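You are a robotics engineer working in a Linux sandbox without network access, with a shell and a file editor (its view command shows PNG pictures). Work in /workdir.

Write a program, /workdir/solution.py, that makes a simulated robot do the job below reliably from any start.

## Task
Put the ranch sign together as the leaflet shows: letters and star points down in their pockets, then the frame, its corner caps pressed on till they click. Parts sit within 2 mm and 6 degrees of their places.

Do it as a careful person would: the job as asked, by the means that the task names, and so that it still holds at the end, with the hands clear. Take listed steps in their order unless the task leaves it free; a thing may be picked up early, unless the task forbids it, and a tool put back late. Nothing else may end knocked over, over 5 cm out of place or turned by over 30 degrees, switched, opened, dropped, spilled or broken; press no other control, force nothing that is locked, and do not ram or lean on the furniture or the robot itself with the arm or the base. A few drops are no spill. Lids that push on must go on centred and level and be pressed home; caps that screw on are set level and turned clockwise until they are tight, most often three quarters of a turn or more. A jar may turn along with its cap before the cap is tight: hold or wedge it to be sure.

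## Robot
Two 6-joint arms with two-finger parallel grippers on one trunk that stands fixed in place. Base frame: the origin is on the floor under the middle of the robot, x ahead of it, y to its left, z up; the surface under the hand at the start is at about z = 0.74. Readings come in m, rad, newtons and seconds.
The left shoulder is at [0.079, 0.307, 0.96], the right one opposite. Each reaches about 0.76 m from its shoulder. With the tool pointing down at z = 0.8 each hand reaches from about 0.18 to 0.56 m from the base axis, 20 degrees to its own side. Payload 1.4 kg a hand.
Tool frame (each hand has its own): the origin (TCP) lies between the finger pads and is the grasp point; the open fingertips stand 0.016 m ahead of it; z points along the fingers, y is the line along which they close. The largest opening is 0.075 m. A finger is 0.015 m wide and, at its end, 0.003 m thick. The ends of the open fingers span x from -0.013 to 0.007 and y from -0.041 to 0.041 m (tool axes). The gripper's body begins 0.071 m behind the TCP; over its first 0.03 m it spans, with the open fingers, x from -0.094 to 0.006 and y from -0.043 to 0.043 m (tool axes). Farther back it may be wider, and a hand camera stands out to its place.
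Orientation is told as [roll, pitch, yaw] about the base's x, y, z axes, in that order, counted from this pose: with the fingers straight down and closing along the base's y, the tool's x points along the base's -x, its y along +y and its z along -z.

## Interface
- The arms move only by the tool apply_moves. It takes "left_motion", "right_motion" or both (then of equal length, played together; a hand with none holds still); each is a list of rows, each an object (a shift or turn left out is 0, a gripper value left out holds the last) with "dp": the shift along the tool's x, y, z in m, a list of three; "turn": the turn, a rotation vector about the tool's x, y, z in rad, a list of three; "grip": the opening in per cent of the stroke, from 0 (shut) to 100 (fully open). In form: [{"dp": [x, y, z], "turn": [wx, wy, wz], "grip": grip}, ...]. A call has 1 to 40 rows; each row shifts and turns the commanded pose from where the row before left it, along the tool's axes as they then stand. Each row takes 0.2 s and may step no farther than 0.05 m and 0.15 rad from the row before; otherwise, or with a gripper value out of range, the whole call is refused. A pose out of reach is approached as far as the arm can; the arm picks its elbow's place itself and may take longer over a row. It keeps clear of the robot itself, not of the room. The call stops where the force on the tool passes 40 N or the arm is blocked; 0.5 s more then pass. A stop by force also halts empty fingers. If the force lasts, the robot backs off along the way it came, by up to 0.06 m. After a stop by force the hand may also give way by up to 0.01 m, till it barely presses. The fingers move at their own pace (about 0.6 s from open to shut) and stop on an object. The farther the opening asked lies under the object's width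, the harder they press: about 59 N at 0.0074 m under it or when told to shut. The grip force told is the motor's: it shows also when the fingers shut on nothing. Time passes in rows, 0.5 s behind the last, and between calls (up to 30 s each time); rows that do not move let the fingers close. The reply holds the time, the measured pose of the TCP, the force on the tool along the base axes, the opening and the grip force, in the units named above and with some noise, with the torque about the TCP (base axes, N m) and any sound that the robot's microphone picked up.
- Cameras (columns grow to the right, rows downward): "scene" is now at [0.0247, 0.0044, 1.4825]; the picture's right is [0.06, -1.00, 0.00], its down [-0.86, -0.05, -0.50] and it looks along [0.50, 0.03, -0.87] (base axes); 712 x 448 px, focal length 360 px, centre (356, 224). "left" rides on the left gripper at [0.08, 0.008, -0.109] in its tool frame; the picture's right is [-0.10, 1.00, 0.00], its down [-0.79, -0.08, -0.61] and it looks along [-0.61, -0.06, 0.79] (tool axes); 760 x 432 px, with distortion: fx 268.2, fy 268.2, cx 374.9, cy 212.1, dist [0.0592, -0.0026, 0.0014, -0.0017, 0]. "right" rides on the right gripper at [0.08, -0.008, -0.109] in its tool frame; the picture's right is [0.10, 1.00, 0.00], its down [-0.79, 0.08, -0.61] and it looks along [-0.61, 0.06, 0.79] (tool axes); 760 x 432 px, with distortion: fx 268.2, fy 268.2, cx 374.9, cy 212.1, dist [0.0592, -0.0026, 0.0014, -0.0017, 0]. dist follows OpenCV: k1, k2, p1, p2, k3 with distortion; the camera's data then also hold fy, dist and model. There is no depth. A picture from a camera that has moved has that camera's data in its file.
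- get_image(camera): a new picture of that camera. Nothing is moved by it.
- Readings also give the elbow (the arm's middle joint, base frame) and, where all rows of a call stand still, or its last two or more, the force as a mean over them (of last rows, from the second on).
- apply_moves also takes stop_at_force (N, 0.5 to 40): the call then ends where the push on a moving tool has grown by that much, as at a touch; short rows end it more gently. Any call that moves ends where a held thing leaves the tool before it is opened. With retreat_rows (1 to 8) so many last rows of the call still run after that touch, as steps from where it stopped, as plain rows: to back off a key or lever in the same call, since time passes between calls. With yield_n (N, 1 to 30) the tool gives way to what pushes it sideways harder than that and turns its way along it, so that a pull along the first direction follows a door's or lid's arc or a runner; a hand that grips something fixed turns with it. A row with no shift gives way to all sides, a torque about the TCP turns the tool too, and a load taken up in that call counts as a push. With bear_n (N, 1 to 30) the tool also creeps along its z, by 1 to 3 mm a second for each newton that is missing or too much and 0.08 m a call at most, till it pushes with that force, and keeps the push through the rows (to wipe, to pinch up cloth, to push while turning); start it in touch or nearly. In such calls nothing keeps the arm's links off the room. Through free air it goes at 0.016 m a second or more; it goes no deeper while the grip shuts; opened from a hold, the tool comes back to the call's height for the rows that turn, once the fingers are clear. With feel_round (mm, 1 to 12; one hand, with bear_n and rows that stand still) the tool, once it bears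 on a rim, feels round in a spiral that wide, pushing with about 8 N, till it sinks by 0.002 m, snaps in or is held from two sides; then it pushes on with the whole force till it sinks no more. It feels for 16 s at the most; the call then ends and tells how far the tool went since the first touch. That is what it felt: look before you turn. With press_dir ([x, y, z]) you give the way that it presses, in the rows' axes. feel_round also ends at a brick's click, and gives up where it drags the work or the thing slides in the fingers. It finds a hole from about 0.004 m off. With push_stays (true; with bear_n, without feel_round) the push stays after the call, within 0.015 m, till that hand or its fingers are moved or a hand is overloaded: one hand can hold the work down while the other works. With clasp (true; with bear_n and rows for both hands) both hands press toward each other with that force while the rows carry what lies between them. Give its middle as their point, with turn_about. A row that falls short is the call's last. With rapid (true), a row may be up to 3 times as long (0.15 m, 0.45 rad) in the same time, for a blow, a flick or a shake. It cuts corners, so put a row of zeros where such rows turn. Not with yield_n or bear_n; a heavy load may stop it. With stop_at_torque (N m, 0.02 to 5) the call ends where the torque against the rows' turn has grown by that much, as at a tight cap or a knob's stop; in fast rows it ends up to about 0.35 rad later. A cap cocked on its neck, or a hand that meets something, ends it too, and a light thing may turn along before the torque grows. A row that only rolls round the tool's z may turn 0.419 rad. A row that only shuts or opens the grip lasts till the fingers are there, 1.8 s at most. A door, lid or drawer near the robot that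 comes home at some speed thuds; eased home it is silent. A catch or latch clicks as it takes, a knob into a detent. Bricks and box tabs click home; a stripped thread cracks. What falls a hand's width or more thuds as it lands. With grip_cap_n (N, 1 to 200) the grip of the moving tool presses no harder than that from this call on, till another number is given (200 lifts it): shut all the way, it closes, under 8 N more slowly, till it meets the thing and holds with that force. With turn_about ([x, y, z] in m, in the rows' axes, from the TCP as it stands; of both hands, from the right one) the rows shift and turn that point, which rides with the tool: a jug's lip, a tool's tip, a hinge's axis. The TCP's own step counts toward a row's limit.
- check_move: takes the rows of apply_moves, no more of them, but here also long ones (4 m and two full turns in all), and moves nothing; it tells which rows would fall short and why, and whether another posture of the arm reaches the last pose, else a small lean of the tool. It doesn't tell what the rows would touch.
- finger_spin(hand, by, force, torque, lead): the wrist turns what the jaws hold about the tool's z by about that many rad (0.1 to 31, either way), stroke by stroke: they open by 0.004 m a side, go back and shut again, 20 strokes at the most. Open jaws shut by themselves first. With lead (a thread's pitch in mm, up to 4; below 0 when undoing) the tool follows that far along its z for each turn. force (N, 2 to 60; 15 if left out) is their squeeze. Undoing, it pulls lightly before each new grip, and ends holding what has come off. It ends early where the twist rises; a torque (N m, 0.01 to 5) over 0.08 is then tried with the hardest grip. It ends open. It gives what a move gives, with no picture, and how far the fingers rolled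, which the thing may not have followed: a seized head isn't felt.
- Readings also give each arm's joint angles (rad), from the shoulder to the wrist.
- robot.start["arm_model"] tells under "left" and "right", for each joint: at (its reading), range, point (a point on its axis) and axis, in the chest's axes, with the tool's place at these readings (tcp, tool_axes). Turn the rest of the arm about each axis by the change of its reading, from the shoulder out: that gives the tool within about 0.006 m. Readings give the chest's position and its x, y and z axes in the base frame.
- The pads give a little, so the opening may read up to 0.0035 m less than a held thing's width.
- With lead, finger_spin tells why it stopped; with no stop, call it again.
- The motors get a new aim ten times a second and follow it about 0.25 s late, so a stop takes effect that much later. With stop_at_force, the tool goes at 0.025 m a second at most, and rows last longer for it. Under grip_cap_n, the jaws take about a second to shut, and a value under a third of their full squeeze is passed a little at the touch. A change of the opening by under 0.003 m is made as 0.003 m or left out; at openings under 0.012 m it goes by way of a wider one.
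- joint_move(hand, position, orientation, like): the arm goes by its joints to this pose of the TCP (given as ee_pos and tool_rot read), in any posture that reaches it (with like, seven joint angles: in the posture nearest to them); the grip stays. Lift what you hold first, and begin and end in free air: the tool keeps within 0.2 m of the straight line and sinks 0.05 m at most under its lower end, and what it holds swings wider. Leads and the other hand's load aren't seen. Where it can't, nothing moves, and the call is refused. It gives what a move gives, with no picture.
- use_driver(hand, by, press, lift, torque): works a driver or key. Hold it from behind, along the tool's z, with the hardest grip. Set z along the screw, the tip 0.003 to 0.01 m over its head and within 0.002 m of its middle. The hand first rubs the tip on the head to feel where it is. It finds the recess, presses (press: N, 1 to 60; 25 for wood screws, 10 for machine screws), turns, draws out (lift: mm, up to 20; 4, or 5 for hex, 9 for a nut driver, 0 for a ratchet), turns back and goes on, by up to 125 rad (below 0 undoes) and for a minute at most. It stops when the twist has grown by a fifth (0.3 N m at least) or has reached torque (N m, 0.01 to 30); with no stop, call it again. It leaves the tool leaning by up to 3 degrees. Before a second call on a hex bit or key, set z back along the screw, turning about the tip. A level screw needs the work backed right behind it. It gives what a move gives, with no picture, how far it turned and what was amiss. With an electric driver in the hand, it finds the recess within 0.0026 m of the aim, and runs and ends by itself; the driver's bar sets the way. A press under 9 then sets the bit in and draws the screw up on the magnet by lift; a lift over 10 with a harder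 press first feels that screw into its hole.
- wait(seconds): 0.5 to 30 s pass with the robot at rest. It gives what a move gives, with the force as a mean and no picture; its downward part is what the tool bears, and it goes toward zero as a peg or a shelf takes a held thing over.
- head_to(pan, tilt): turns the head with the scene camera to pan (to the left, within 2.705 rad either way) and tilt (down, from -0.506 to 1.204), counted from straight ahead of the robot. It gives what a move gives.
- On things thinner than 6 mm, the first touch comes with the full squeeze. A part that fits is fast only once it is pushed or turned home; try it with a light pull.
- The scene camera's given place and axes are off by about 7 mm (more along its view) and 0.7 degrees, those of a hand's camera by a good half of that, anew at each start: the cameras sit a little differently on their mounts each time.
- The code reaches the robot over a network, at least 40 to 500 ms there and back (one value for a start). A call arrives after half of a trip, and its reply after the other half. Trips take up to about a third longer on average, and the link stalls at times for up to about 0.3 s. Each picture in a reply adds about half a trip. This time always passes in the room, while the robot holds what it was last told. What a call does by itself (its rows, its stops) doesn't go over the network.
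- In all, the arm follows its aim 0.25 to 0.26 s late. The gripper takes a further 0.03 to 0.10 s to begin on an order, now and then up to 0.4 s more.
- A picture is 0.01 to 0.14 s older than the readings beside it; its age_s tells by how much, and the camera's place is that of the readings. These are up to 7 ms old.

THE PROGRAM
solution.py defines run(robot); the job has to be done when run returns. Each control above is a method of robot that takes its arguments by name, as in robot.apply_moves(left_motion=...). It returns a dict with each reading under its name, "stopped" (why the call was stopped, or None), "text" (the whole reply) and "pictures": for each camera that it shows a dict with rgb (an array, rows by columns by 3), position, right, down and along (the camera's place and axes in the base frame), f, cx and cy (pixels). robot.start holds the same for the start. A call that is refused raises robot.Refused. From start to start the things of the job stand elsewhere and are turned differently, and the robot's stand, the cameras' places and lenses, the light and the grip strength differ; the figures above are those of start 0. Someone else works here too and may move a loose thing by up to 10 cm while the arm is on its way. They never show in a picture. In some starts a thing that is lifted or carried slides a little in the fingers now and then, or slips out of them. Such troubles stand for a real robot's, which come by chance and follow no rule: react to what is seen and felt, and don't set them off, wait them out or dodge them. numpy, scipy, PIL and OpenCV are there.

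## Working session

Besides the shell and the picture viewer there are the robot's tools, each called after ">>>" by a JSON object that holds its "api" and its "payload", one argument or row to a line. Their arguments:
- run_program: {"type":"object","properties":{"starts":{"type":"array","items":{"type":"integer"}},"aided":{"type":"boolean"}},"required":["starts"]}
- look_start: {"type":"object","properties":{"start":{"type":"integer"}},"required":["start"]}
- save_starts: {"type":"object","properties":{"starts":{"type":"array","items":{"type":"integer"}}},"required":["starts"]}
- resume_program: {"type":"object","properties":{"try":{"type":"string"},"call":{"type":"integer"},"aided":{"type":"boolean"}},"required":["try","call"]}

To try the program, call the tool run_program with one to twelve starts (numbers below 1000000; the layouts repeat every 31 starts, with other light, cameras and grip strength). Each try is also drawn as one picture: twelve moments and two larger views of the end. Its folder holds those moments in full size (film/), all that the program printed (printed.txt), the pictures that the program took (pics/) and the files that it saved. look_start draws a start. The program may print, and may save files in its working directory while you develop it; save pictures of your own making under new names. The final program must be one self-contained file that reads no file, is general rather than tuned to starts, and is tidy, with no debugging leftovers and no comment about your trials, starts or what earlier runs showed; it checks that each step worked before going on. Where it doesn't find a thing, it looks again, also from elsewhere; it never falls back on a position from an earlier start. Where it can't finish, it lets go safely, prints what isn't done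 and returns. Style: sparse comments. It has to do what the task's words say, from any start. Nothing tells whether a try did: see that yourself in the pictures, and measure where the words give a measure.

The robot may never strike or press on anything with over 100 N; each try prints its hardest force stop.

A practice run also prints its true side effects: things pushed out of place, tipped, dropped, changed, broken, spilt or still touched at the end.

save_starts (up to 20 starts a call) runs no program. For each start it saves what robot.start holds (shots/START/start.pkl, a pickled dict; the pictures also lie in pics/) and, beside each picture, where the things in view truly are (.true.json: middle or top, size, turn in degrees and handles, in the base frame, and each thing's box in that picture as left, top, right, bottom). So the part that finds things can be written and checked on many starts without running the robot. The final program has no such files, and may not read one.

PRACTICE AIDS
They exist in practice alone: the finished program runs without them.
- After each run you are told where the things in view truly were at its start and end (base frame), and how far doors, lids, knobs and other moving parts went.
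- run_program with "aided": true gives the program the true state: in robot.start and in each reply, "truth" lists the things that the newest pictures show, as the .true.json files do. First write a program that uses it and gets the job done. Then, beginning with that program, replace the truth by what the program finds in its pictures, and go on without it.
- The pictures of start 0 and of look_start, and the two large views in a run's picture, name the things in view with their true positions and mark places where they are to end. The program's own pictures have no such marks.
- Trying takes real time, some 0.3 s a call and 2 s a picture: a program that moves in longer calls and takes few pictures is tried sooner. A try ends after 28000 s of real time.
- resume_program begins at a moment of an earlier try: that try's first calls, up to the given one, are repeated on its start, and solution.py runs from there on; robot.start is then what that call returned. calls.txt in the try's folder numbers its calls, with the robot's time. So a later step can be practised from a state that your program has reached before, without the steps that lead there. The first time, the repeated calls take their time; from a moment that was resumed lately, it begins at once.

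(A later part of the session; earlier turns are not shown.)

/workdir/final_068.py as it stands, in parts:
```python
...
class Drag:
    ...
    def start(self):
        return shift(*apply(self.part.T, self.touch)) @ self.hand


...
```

View /workdir/view/a.png

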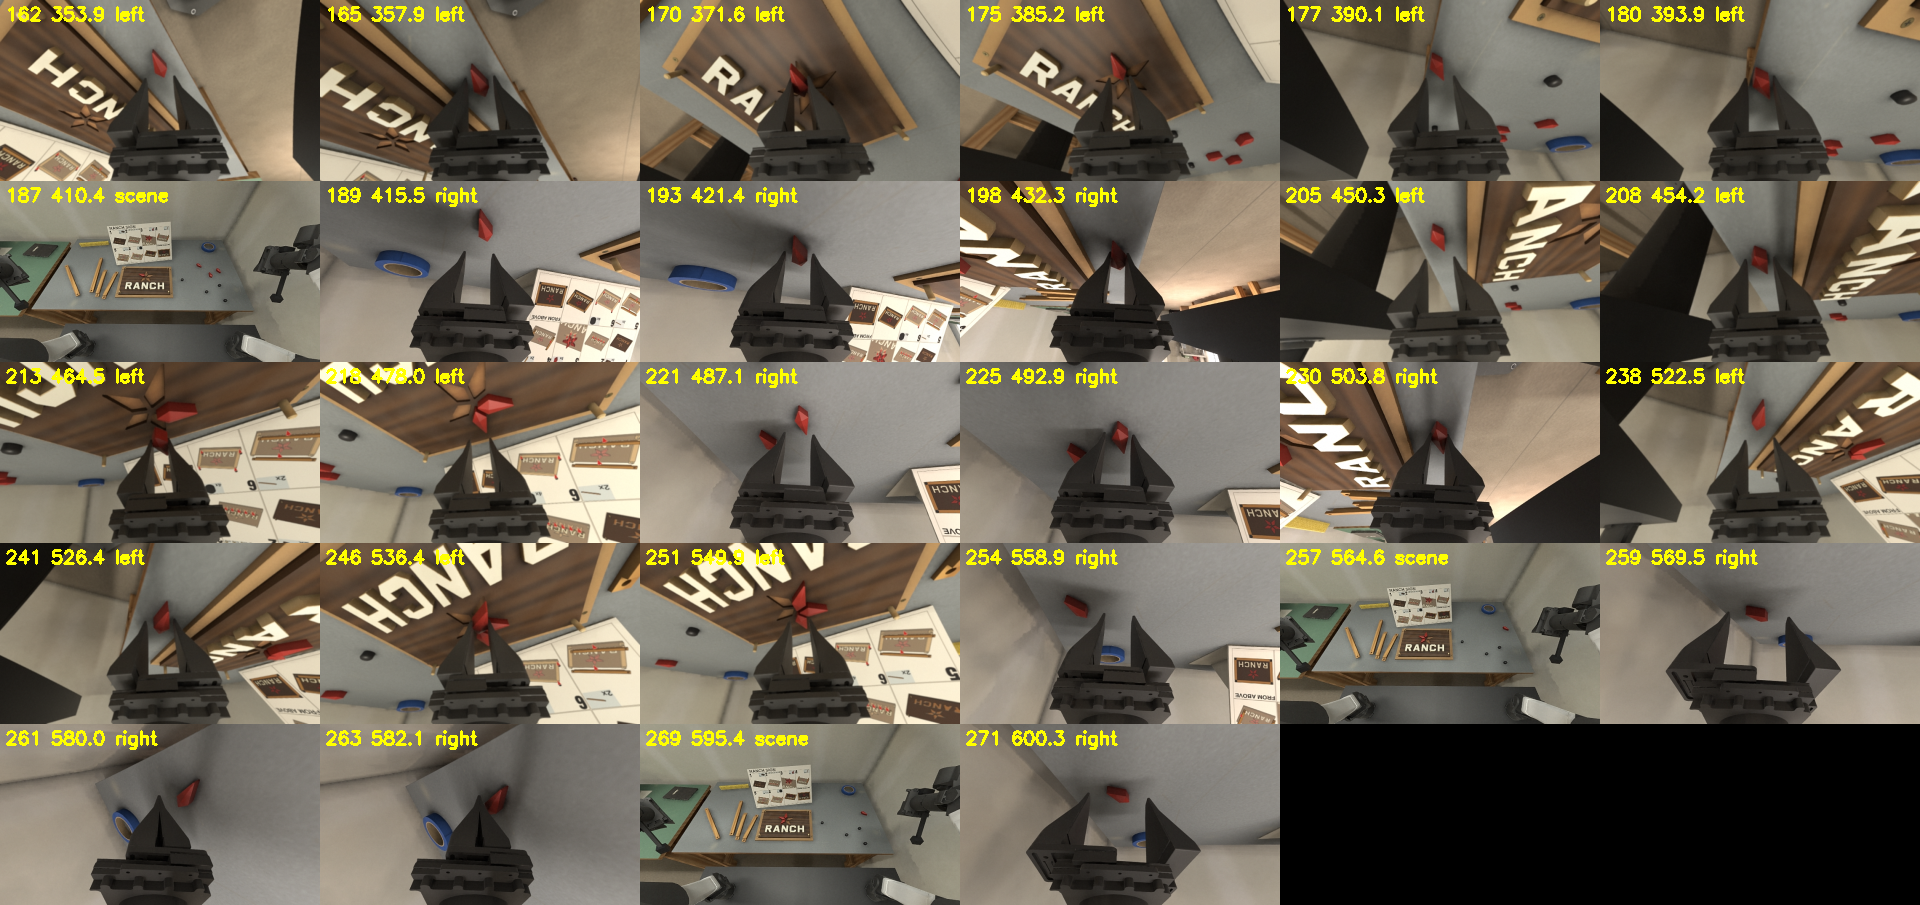

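```bash
cd /workdir; sed -n 176,187p runs/069_start308/calls.txt; cmp solution.py final_068.py && echo same; for d in runs/068_* runs/069_*; do echo $d $(grep head_to $d/calls.txt | awk '{printf "%s(%ds) ",$1,$2}' | cut -c1-200); done
cat > solution.py <<'EOF'
def run(robot):
    print(robot.start.get("stopped"))
    print(robot.start.get("text"))
    print(robot.wait(seconds=1)["text"])
    robot.head_to(pan=0.0, tilt=1.2)
    robot.get_image(camera="scene")
EOF
```

```text
176 389.8 s apply_moves
177 390.1 s get_image
178 392.0 s apply_moves
179 393.6 s apply_moves
180 393.9 s get_image
181 396.2 s apply_moves
182 397.4 s apply_moves
183 399.6 s apply_moves
184 401.3 s apply_moves
185 408.7 s apply_moves
186 410.0 s head_to
187 410.4 s get_image
same
runs/068_start302 3(4s) 112(244s) 193(424s) 251(561s) 300(686s) 348(782s) 369(827s) 382(872s) 402(914s) 424(968s)
runs/068_start303 3(4s) 95(222s) 171(424s) 207(509s) 285(700s) 334(833s) 417(1031s) 430(1058s)
runs/068_start304 3(4s) 136(270s) 283(585s) 334(699s) 384(814s) 442(937s) 463(980s)
runs/068_start305 3(4s) 124(243s) 251(509s) 293(593s) 344(703s) 423(871s) 449(927s) 533(1091s)
runs/068_start306 3(4s) 29(47s) 141(267s) 224(429s) 277(539s) 327(646s)
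runs/068_start314 3(5s) 109(248s) 114(260s) 224(536s) 273(664s) 351(868s)
runs/069_start307 3(4s) 97(187s) 200(389s) 252(497s) 305(613s)
runs/069_start308 3(4s) 91(196s) 103(230s) 144(317s) 186(410s) 256(564s) 268(595s) 308(696s) 315(721s) 323(757s) 339(791s) 355(826s) 371(860s) 387(894s) 403(928s) 419(962s) 435(995s) 451(1029s) 467(1062s) 483(1095s) 49
runs/069_start309 3(4s) 138(261s) 255(487s) 308(597s) 358(705s) 407(785s)
runs/069_start310 3(3s) 139(275s) 159(318s) 299(618s) 311(637s) 364(748s) 376(768s) 432(891s) 516(1052s) 521(1064s) 526(1076s)
runs/069_start311 3(4s) 134(262s) 208(405s) 230(459s) 250(504s) 272(549s) 334(678s) 346(697s) 381(764s) 415(835s)
runs/069_start312 3(4s) 83(151s) 109(198s) 147(264s) 177(331s) 271(515s) 283(543s) 295(572s) 317(616s) 369(721s) 421(834s)
```

>>> {"api": "resume_program", "payload": {
  "try": "069_start308",
  "call": 184
}}

```text
start 308: the program ran to its end; ended at 405 s after 3 calls; force stops 0; side effects: ranch point4 is still touched; picture: runs/070_start308/film.png
truly, at the start (base frame, m): wooden r letter middle [0.739, -0.162, 0.749], turned -149.0 degrees; wooden a letter middle [0.314, -0.033, 0.749], turned -43.0 degrees; wooden n letter middle [0.368, -0.24, 0.749], turned 76.0 degrees; wooden c letter middle [0.365, -0.15, 0.749], turned 132.0 degrees; wooden h letter middle [0.34, -0.303, 0.749], turned -89.0 degrees; star point middle [0.54, -0.348, 0.751], turned -77.0 degrees; star point middle [0.633, -0.285, 0.751], turned 132.0 degrees; star point middle [0.581, -0.415, 0.751], turned 114.0 degrees; star point middle [0.503, -0.216, 0.751], turned 95.0 degrees; star point middle [0.287, -0.162, 0.751], turned -143.0 degrees; short frame rail middle [0.453, 0.328, 0.748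], turned -10.0 degrees; long frame rail middle [0.545, 0.445, 0.748], turned 4.0 degrees; short frame rail middle [0.47, 0.393, 0.748], turned 1.0 degrees; long frame rail middle [0.49, 0.597, 0.748], turned -144.0 degrees; corner cap middle [0.399, -0.294, 0.748], turned 9.0 degrees; corner cap middle [0.497, -0.148, 0.748], turned 171.0 degrees
truly, at the end (base frame, m): wooden r letter middle [0.431, 0.201, 0.762], turned -90.0 degrees; wooden a letter middle [0.431, 0.15, 0.762], turned -90.0 degrees; wooden n letter middle [0.431, 0.099, 0.762], turned 90.0 degrees; wooden c letter middle [0.431, 0.048, 0.762], turned -90.0 degrees; wooden h letter middle [0.431, -0.003, 0.762], turned -90.0 degrees; star point middle [0.54, -0.348, 0.751], turned -77.0 degrees; star point middle [0.633, -0.285, 0.751], turned 132.0 degrees; star point middle [0.581, -0.415, 0.751], turned 114.0 degrees; star point middle [0.524, 0.127, 0.764], turned -18.0 degrees; star point middle [0.085, -0.139, 0.065], turned -59.0 degrees; short frame rail middle [0.453, 0.328, 0.748], turned -10.0 degrees; long frame rail middle [0.545, 0.445, 0.748], turned 4.0 degrees; short frame rail middle [0.47, 0.393, 0.748], turned 1.0 degrees; long frame rail middle [0.49, 0.597, 0.748], turned -144.0 degrees; corner cap middle [0.399, -0.294, 0.748], turned 9.0 degrees; corner cap middle [0.497, -0.148, 0.748], turned 171.0 degrees
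stopped in row 1 (left hand): the held thing left the tool; the commanded pose is now the measured one
clock: 401.3
left_ee_pos: [0.2737, -0.1771, 0.7663]
left_tool_rot: [-0.021, -0.227, -1.248]
left_contact_force: [0.8, -1.7, 0.5]
left_mean force: [0.36, -0.85, 0.0]
left_wrist_torque: [0.02, -0.01, -0.01]
left_gripper_width: 0.0
left_grip_force: 42.5
left_joint angles: [1.145, 1.187, 0.0, 0.819, 0.913, 1.527, -0.101]
left_elbow: [0.1699, 0.059, 1.0588]
right_ee_pos: [0.3404, -0.3892, 1.0787]
right_tool_rot: [-0.021, -0.695, -0.288]
right_contact_force: [0.2, -0.4, -0.5]
right_mean force: [0.58, -0.07, 0.11]
right_wrist_torque: [0.01, -0.02, 0.02]
right_gripper_width: 0.0283
right_grip_force: 0.1
right_joint angles: [-0.298, -0.326, 0.0, 1.81, 0.963, 1.585, -0.009]
right_elbow: [-0.002, -0.2808, 1.21]
left joints allow a turn about the tool's z of: [1.92, -2.094]
chest position: [0.0001, 0.0001, 0.9599]
chest axes: [[1.0, 0.0, 0.0], [0.0, 1.0, 0.0], [0.0, 0.0, 1.0]]
head pan, tilt: [-0.002, 0.949]
heard: thud, thud
stopped in row 1 (left hand): the held thing left the tool; the commanded pose is now the measured one
clock: 403.1
left_ee_pos: [0.2737, -0.1771, 0.7662]
left_tool_rot: [-0.021, -0.227, -1.248]
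left_contact_force: [1.0, -1.5, 0.0]
left_mean force: [0.63, -1.49, -0.06]
left_wrist_torque: [0.02, 0.01, -0.02]
left_gripper_width: 0.0
left_grip_force: 42.2
left_joint angles: [1.145, 1.187, 0.0, 0.819, 0.913, 1.527, -0.101]
left_elbow: [0.1699, 0.059, 1.0588]
right_ee_pos: [0.3403, -0.3891, 1.0787]
right_tool_rot: [-0.021, -0.695, -0.288]
right_contact_force: [-0.2, 0.1, 0.5]
right_mean force: [0.12, -0.05, -0.09]
right_wrist_torque: [-0.02, -0.02, 0.01]
right_gripper_width: 0.0283
right_grip_force: 0.0
right_joint angles: [-0.298, -0.326, 0.0, 1.81, 0.963, 1.585, -0.009]
right_elbow: [-0.002, -0.2808, 1.21]
chest position: [0.0001, 0.0001, 0.9599]
chest axes: [[1.0, 0.0, 0.0], [0.0, 1.0, 0.0], [0.0, 0.0, 1.0]]
head pan, tilt: [-0.002, 0.949]
```

```bash
cd /workdir; cp final_068.py solution.py; cmp solution.py runs/069_start312/solution.py && cmp solution.py runs/068_start314/solution.py && echo "restored, identical to the file that was run"; cat > dev/extra.py <<'EOF'
import glob,cv2,numpy as np,sys
E={'068_start302':[193,369,382,402,424],'068_start303':[171,417,430],'068_start304':[442,463],'068_start305':[251,449,533],'068_start306':[29],'068_start314':[109],
   '069_start309':[407],'069_start310':[139,299,364,516],'069_start311':[208,230,250,346],'069_start312':[83,271,283]}
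rows=[]
for r,ns in E.items():
    run='/workdir/runs/'+r
    calls=[l.split() for l in open(run+'/calls.txt')]
    g=[c for c in calls if c[3]=='get_image']
    fs=sorted((f for f in glob.glob(run+'/pics/*.png') if '/000_' not in f),key=lambda f:int(f.split('/')[-1].split('_')[0]))
    m={int(c[0]):f for c,f in zip(g,fs)}; ks=sorted(m)
    for n in ns:
        sel=[k for k in ks if k<n][-2:]+[k for k in ks if k>n+1][:1]
        t=[]
        for k in sel:
            im=cv2.imread(m[k]); im=cv2.resize(im[:320,180:580] if 'scene' not in m[k] else im,(210,168),interpolation=cv2.INTER_AREA)
            cv2.putText(im,f'{r[-3:]} {k}'+(f' +{n-k}' if k==sel[1] else ''),(3,14),0,0.5,(0,255,255),1); t.append(im)
        rows.append(np.hstack(t+[np.full((168,8,3),255,np.uint8)]))
while len(rows)%3: rows.append(rows[0]*0)
cv2.imwrite('/workdir/view/a.png',np.vstack([np.hstack(rows[i:i+3]) for i in range(0,len(rows),3)]))
EOF
python dev/extra.py
```

```text
restored, identical to the file that was run
```

View /workdir/view/a.png

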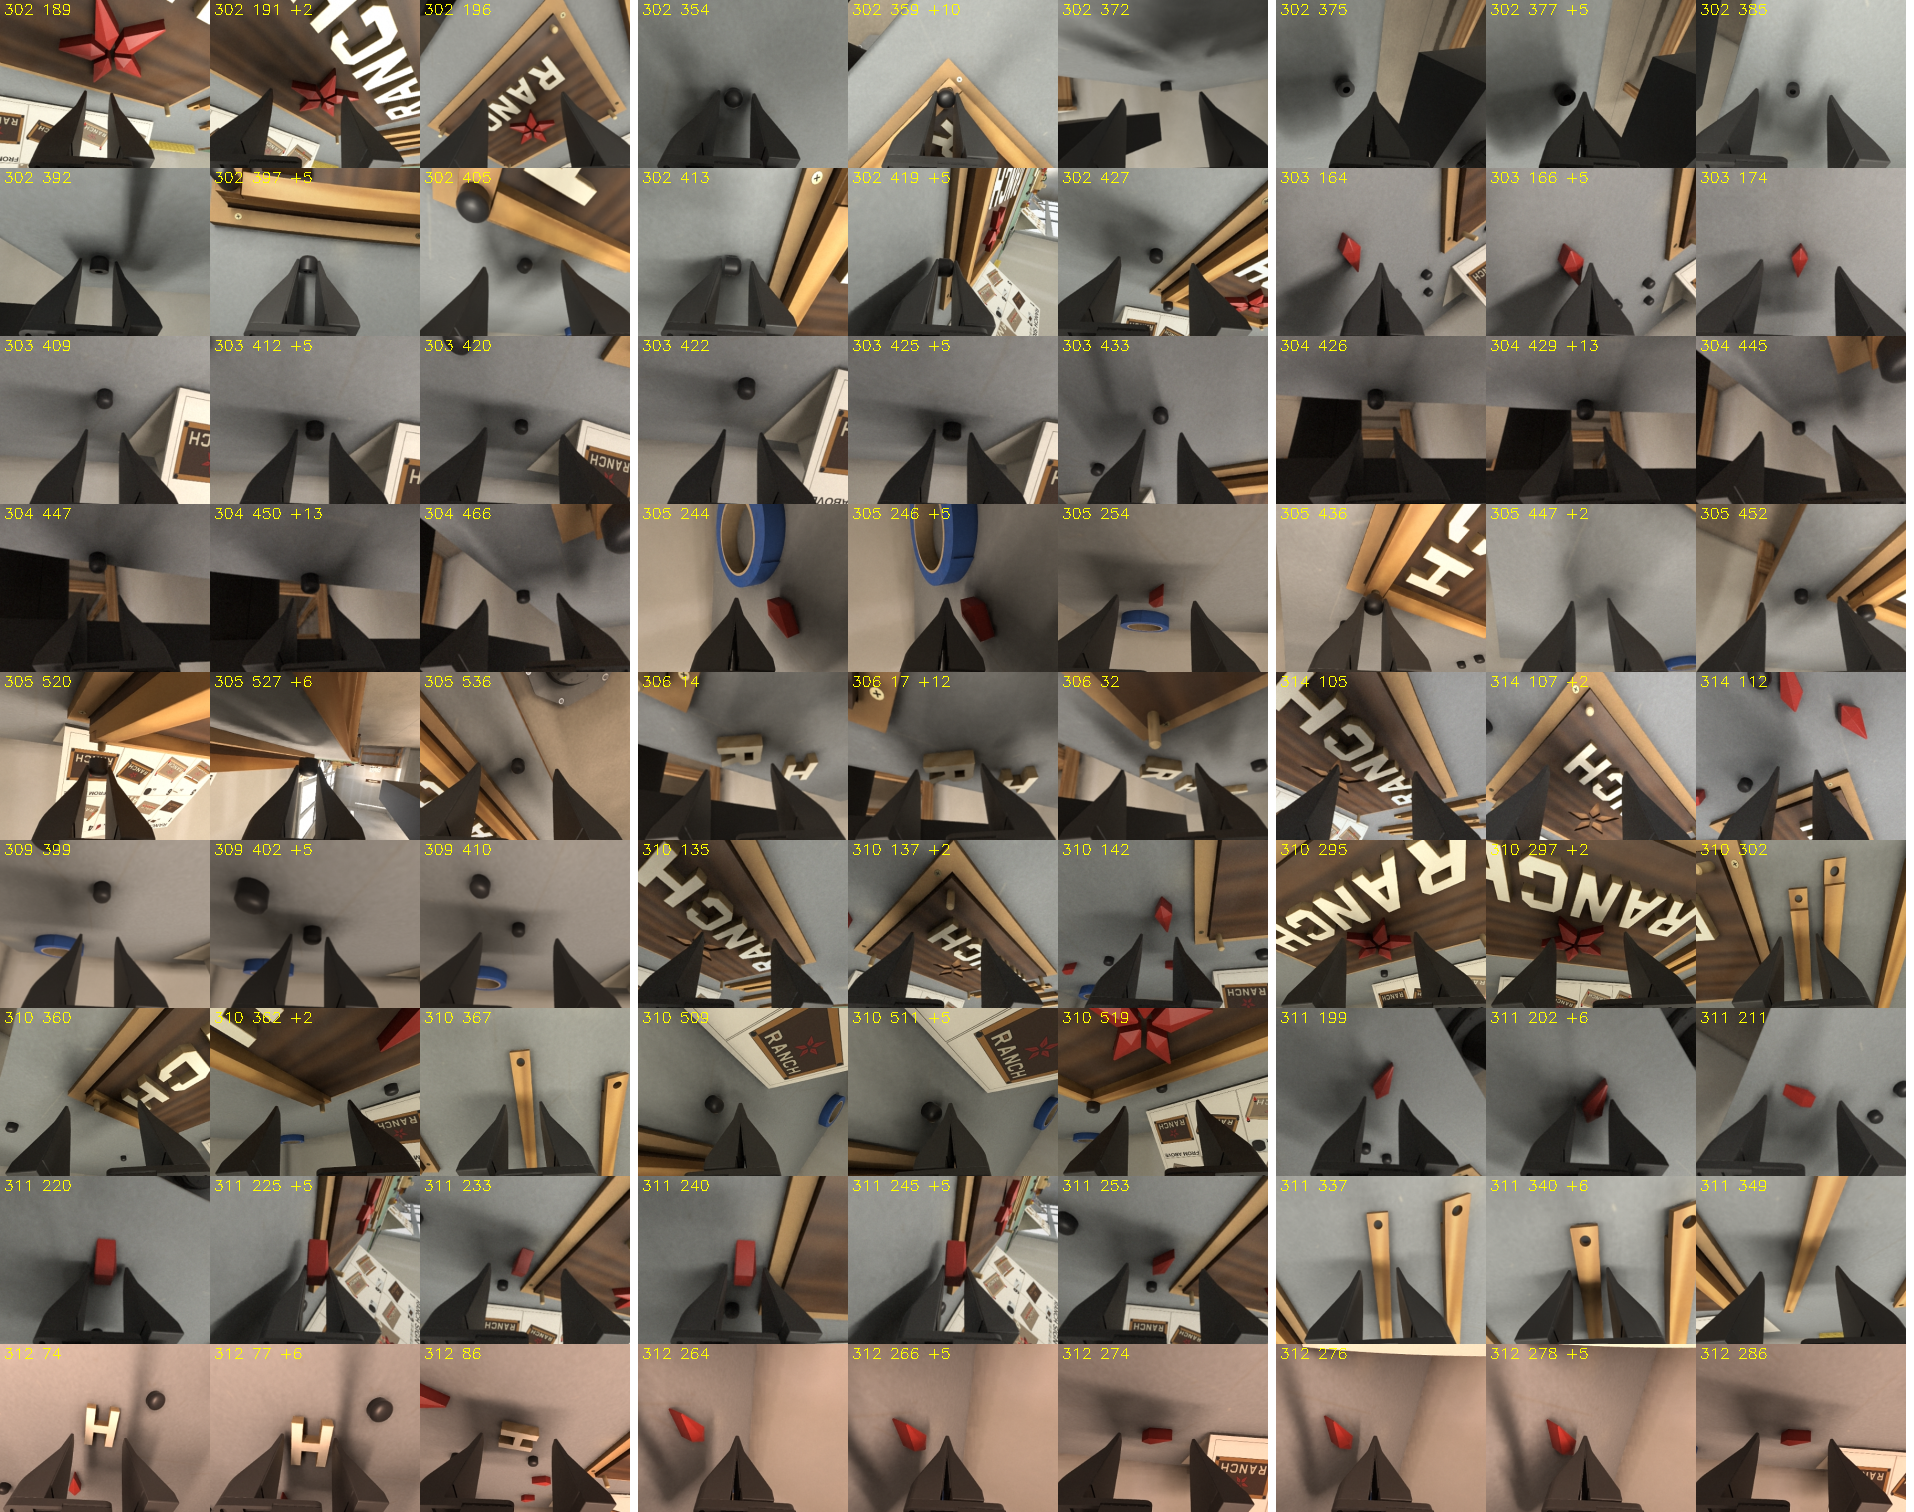

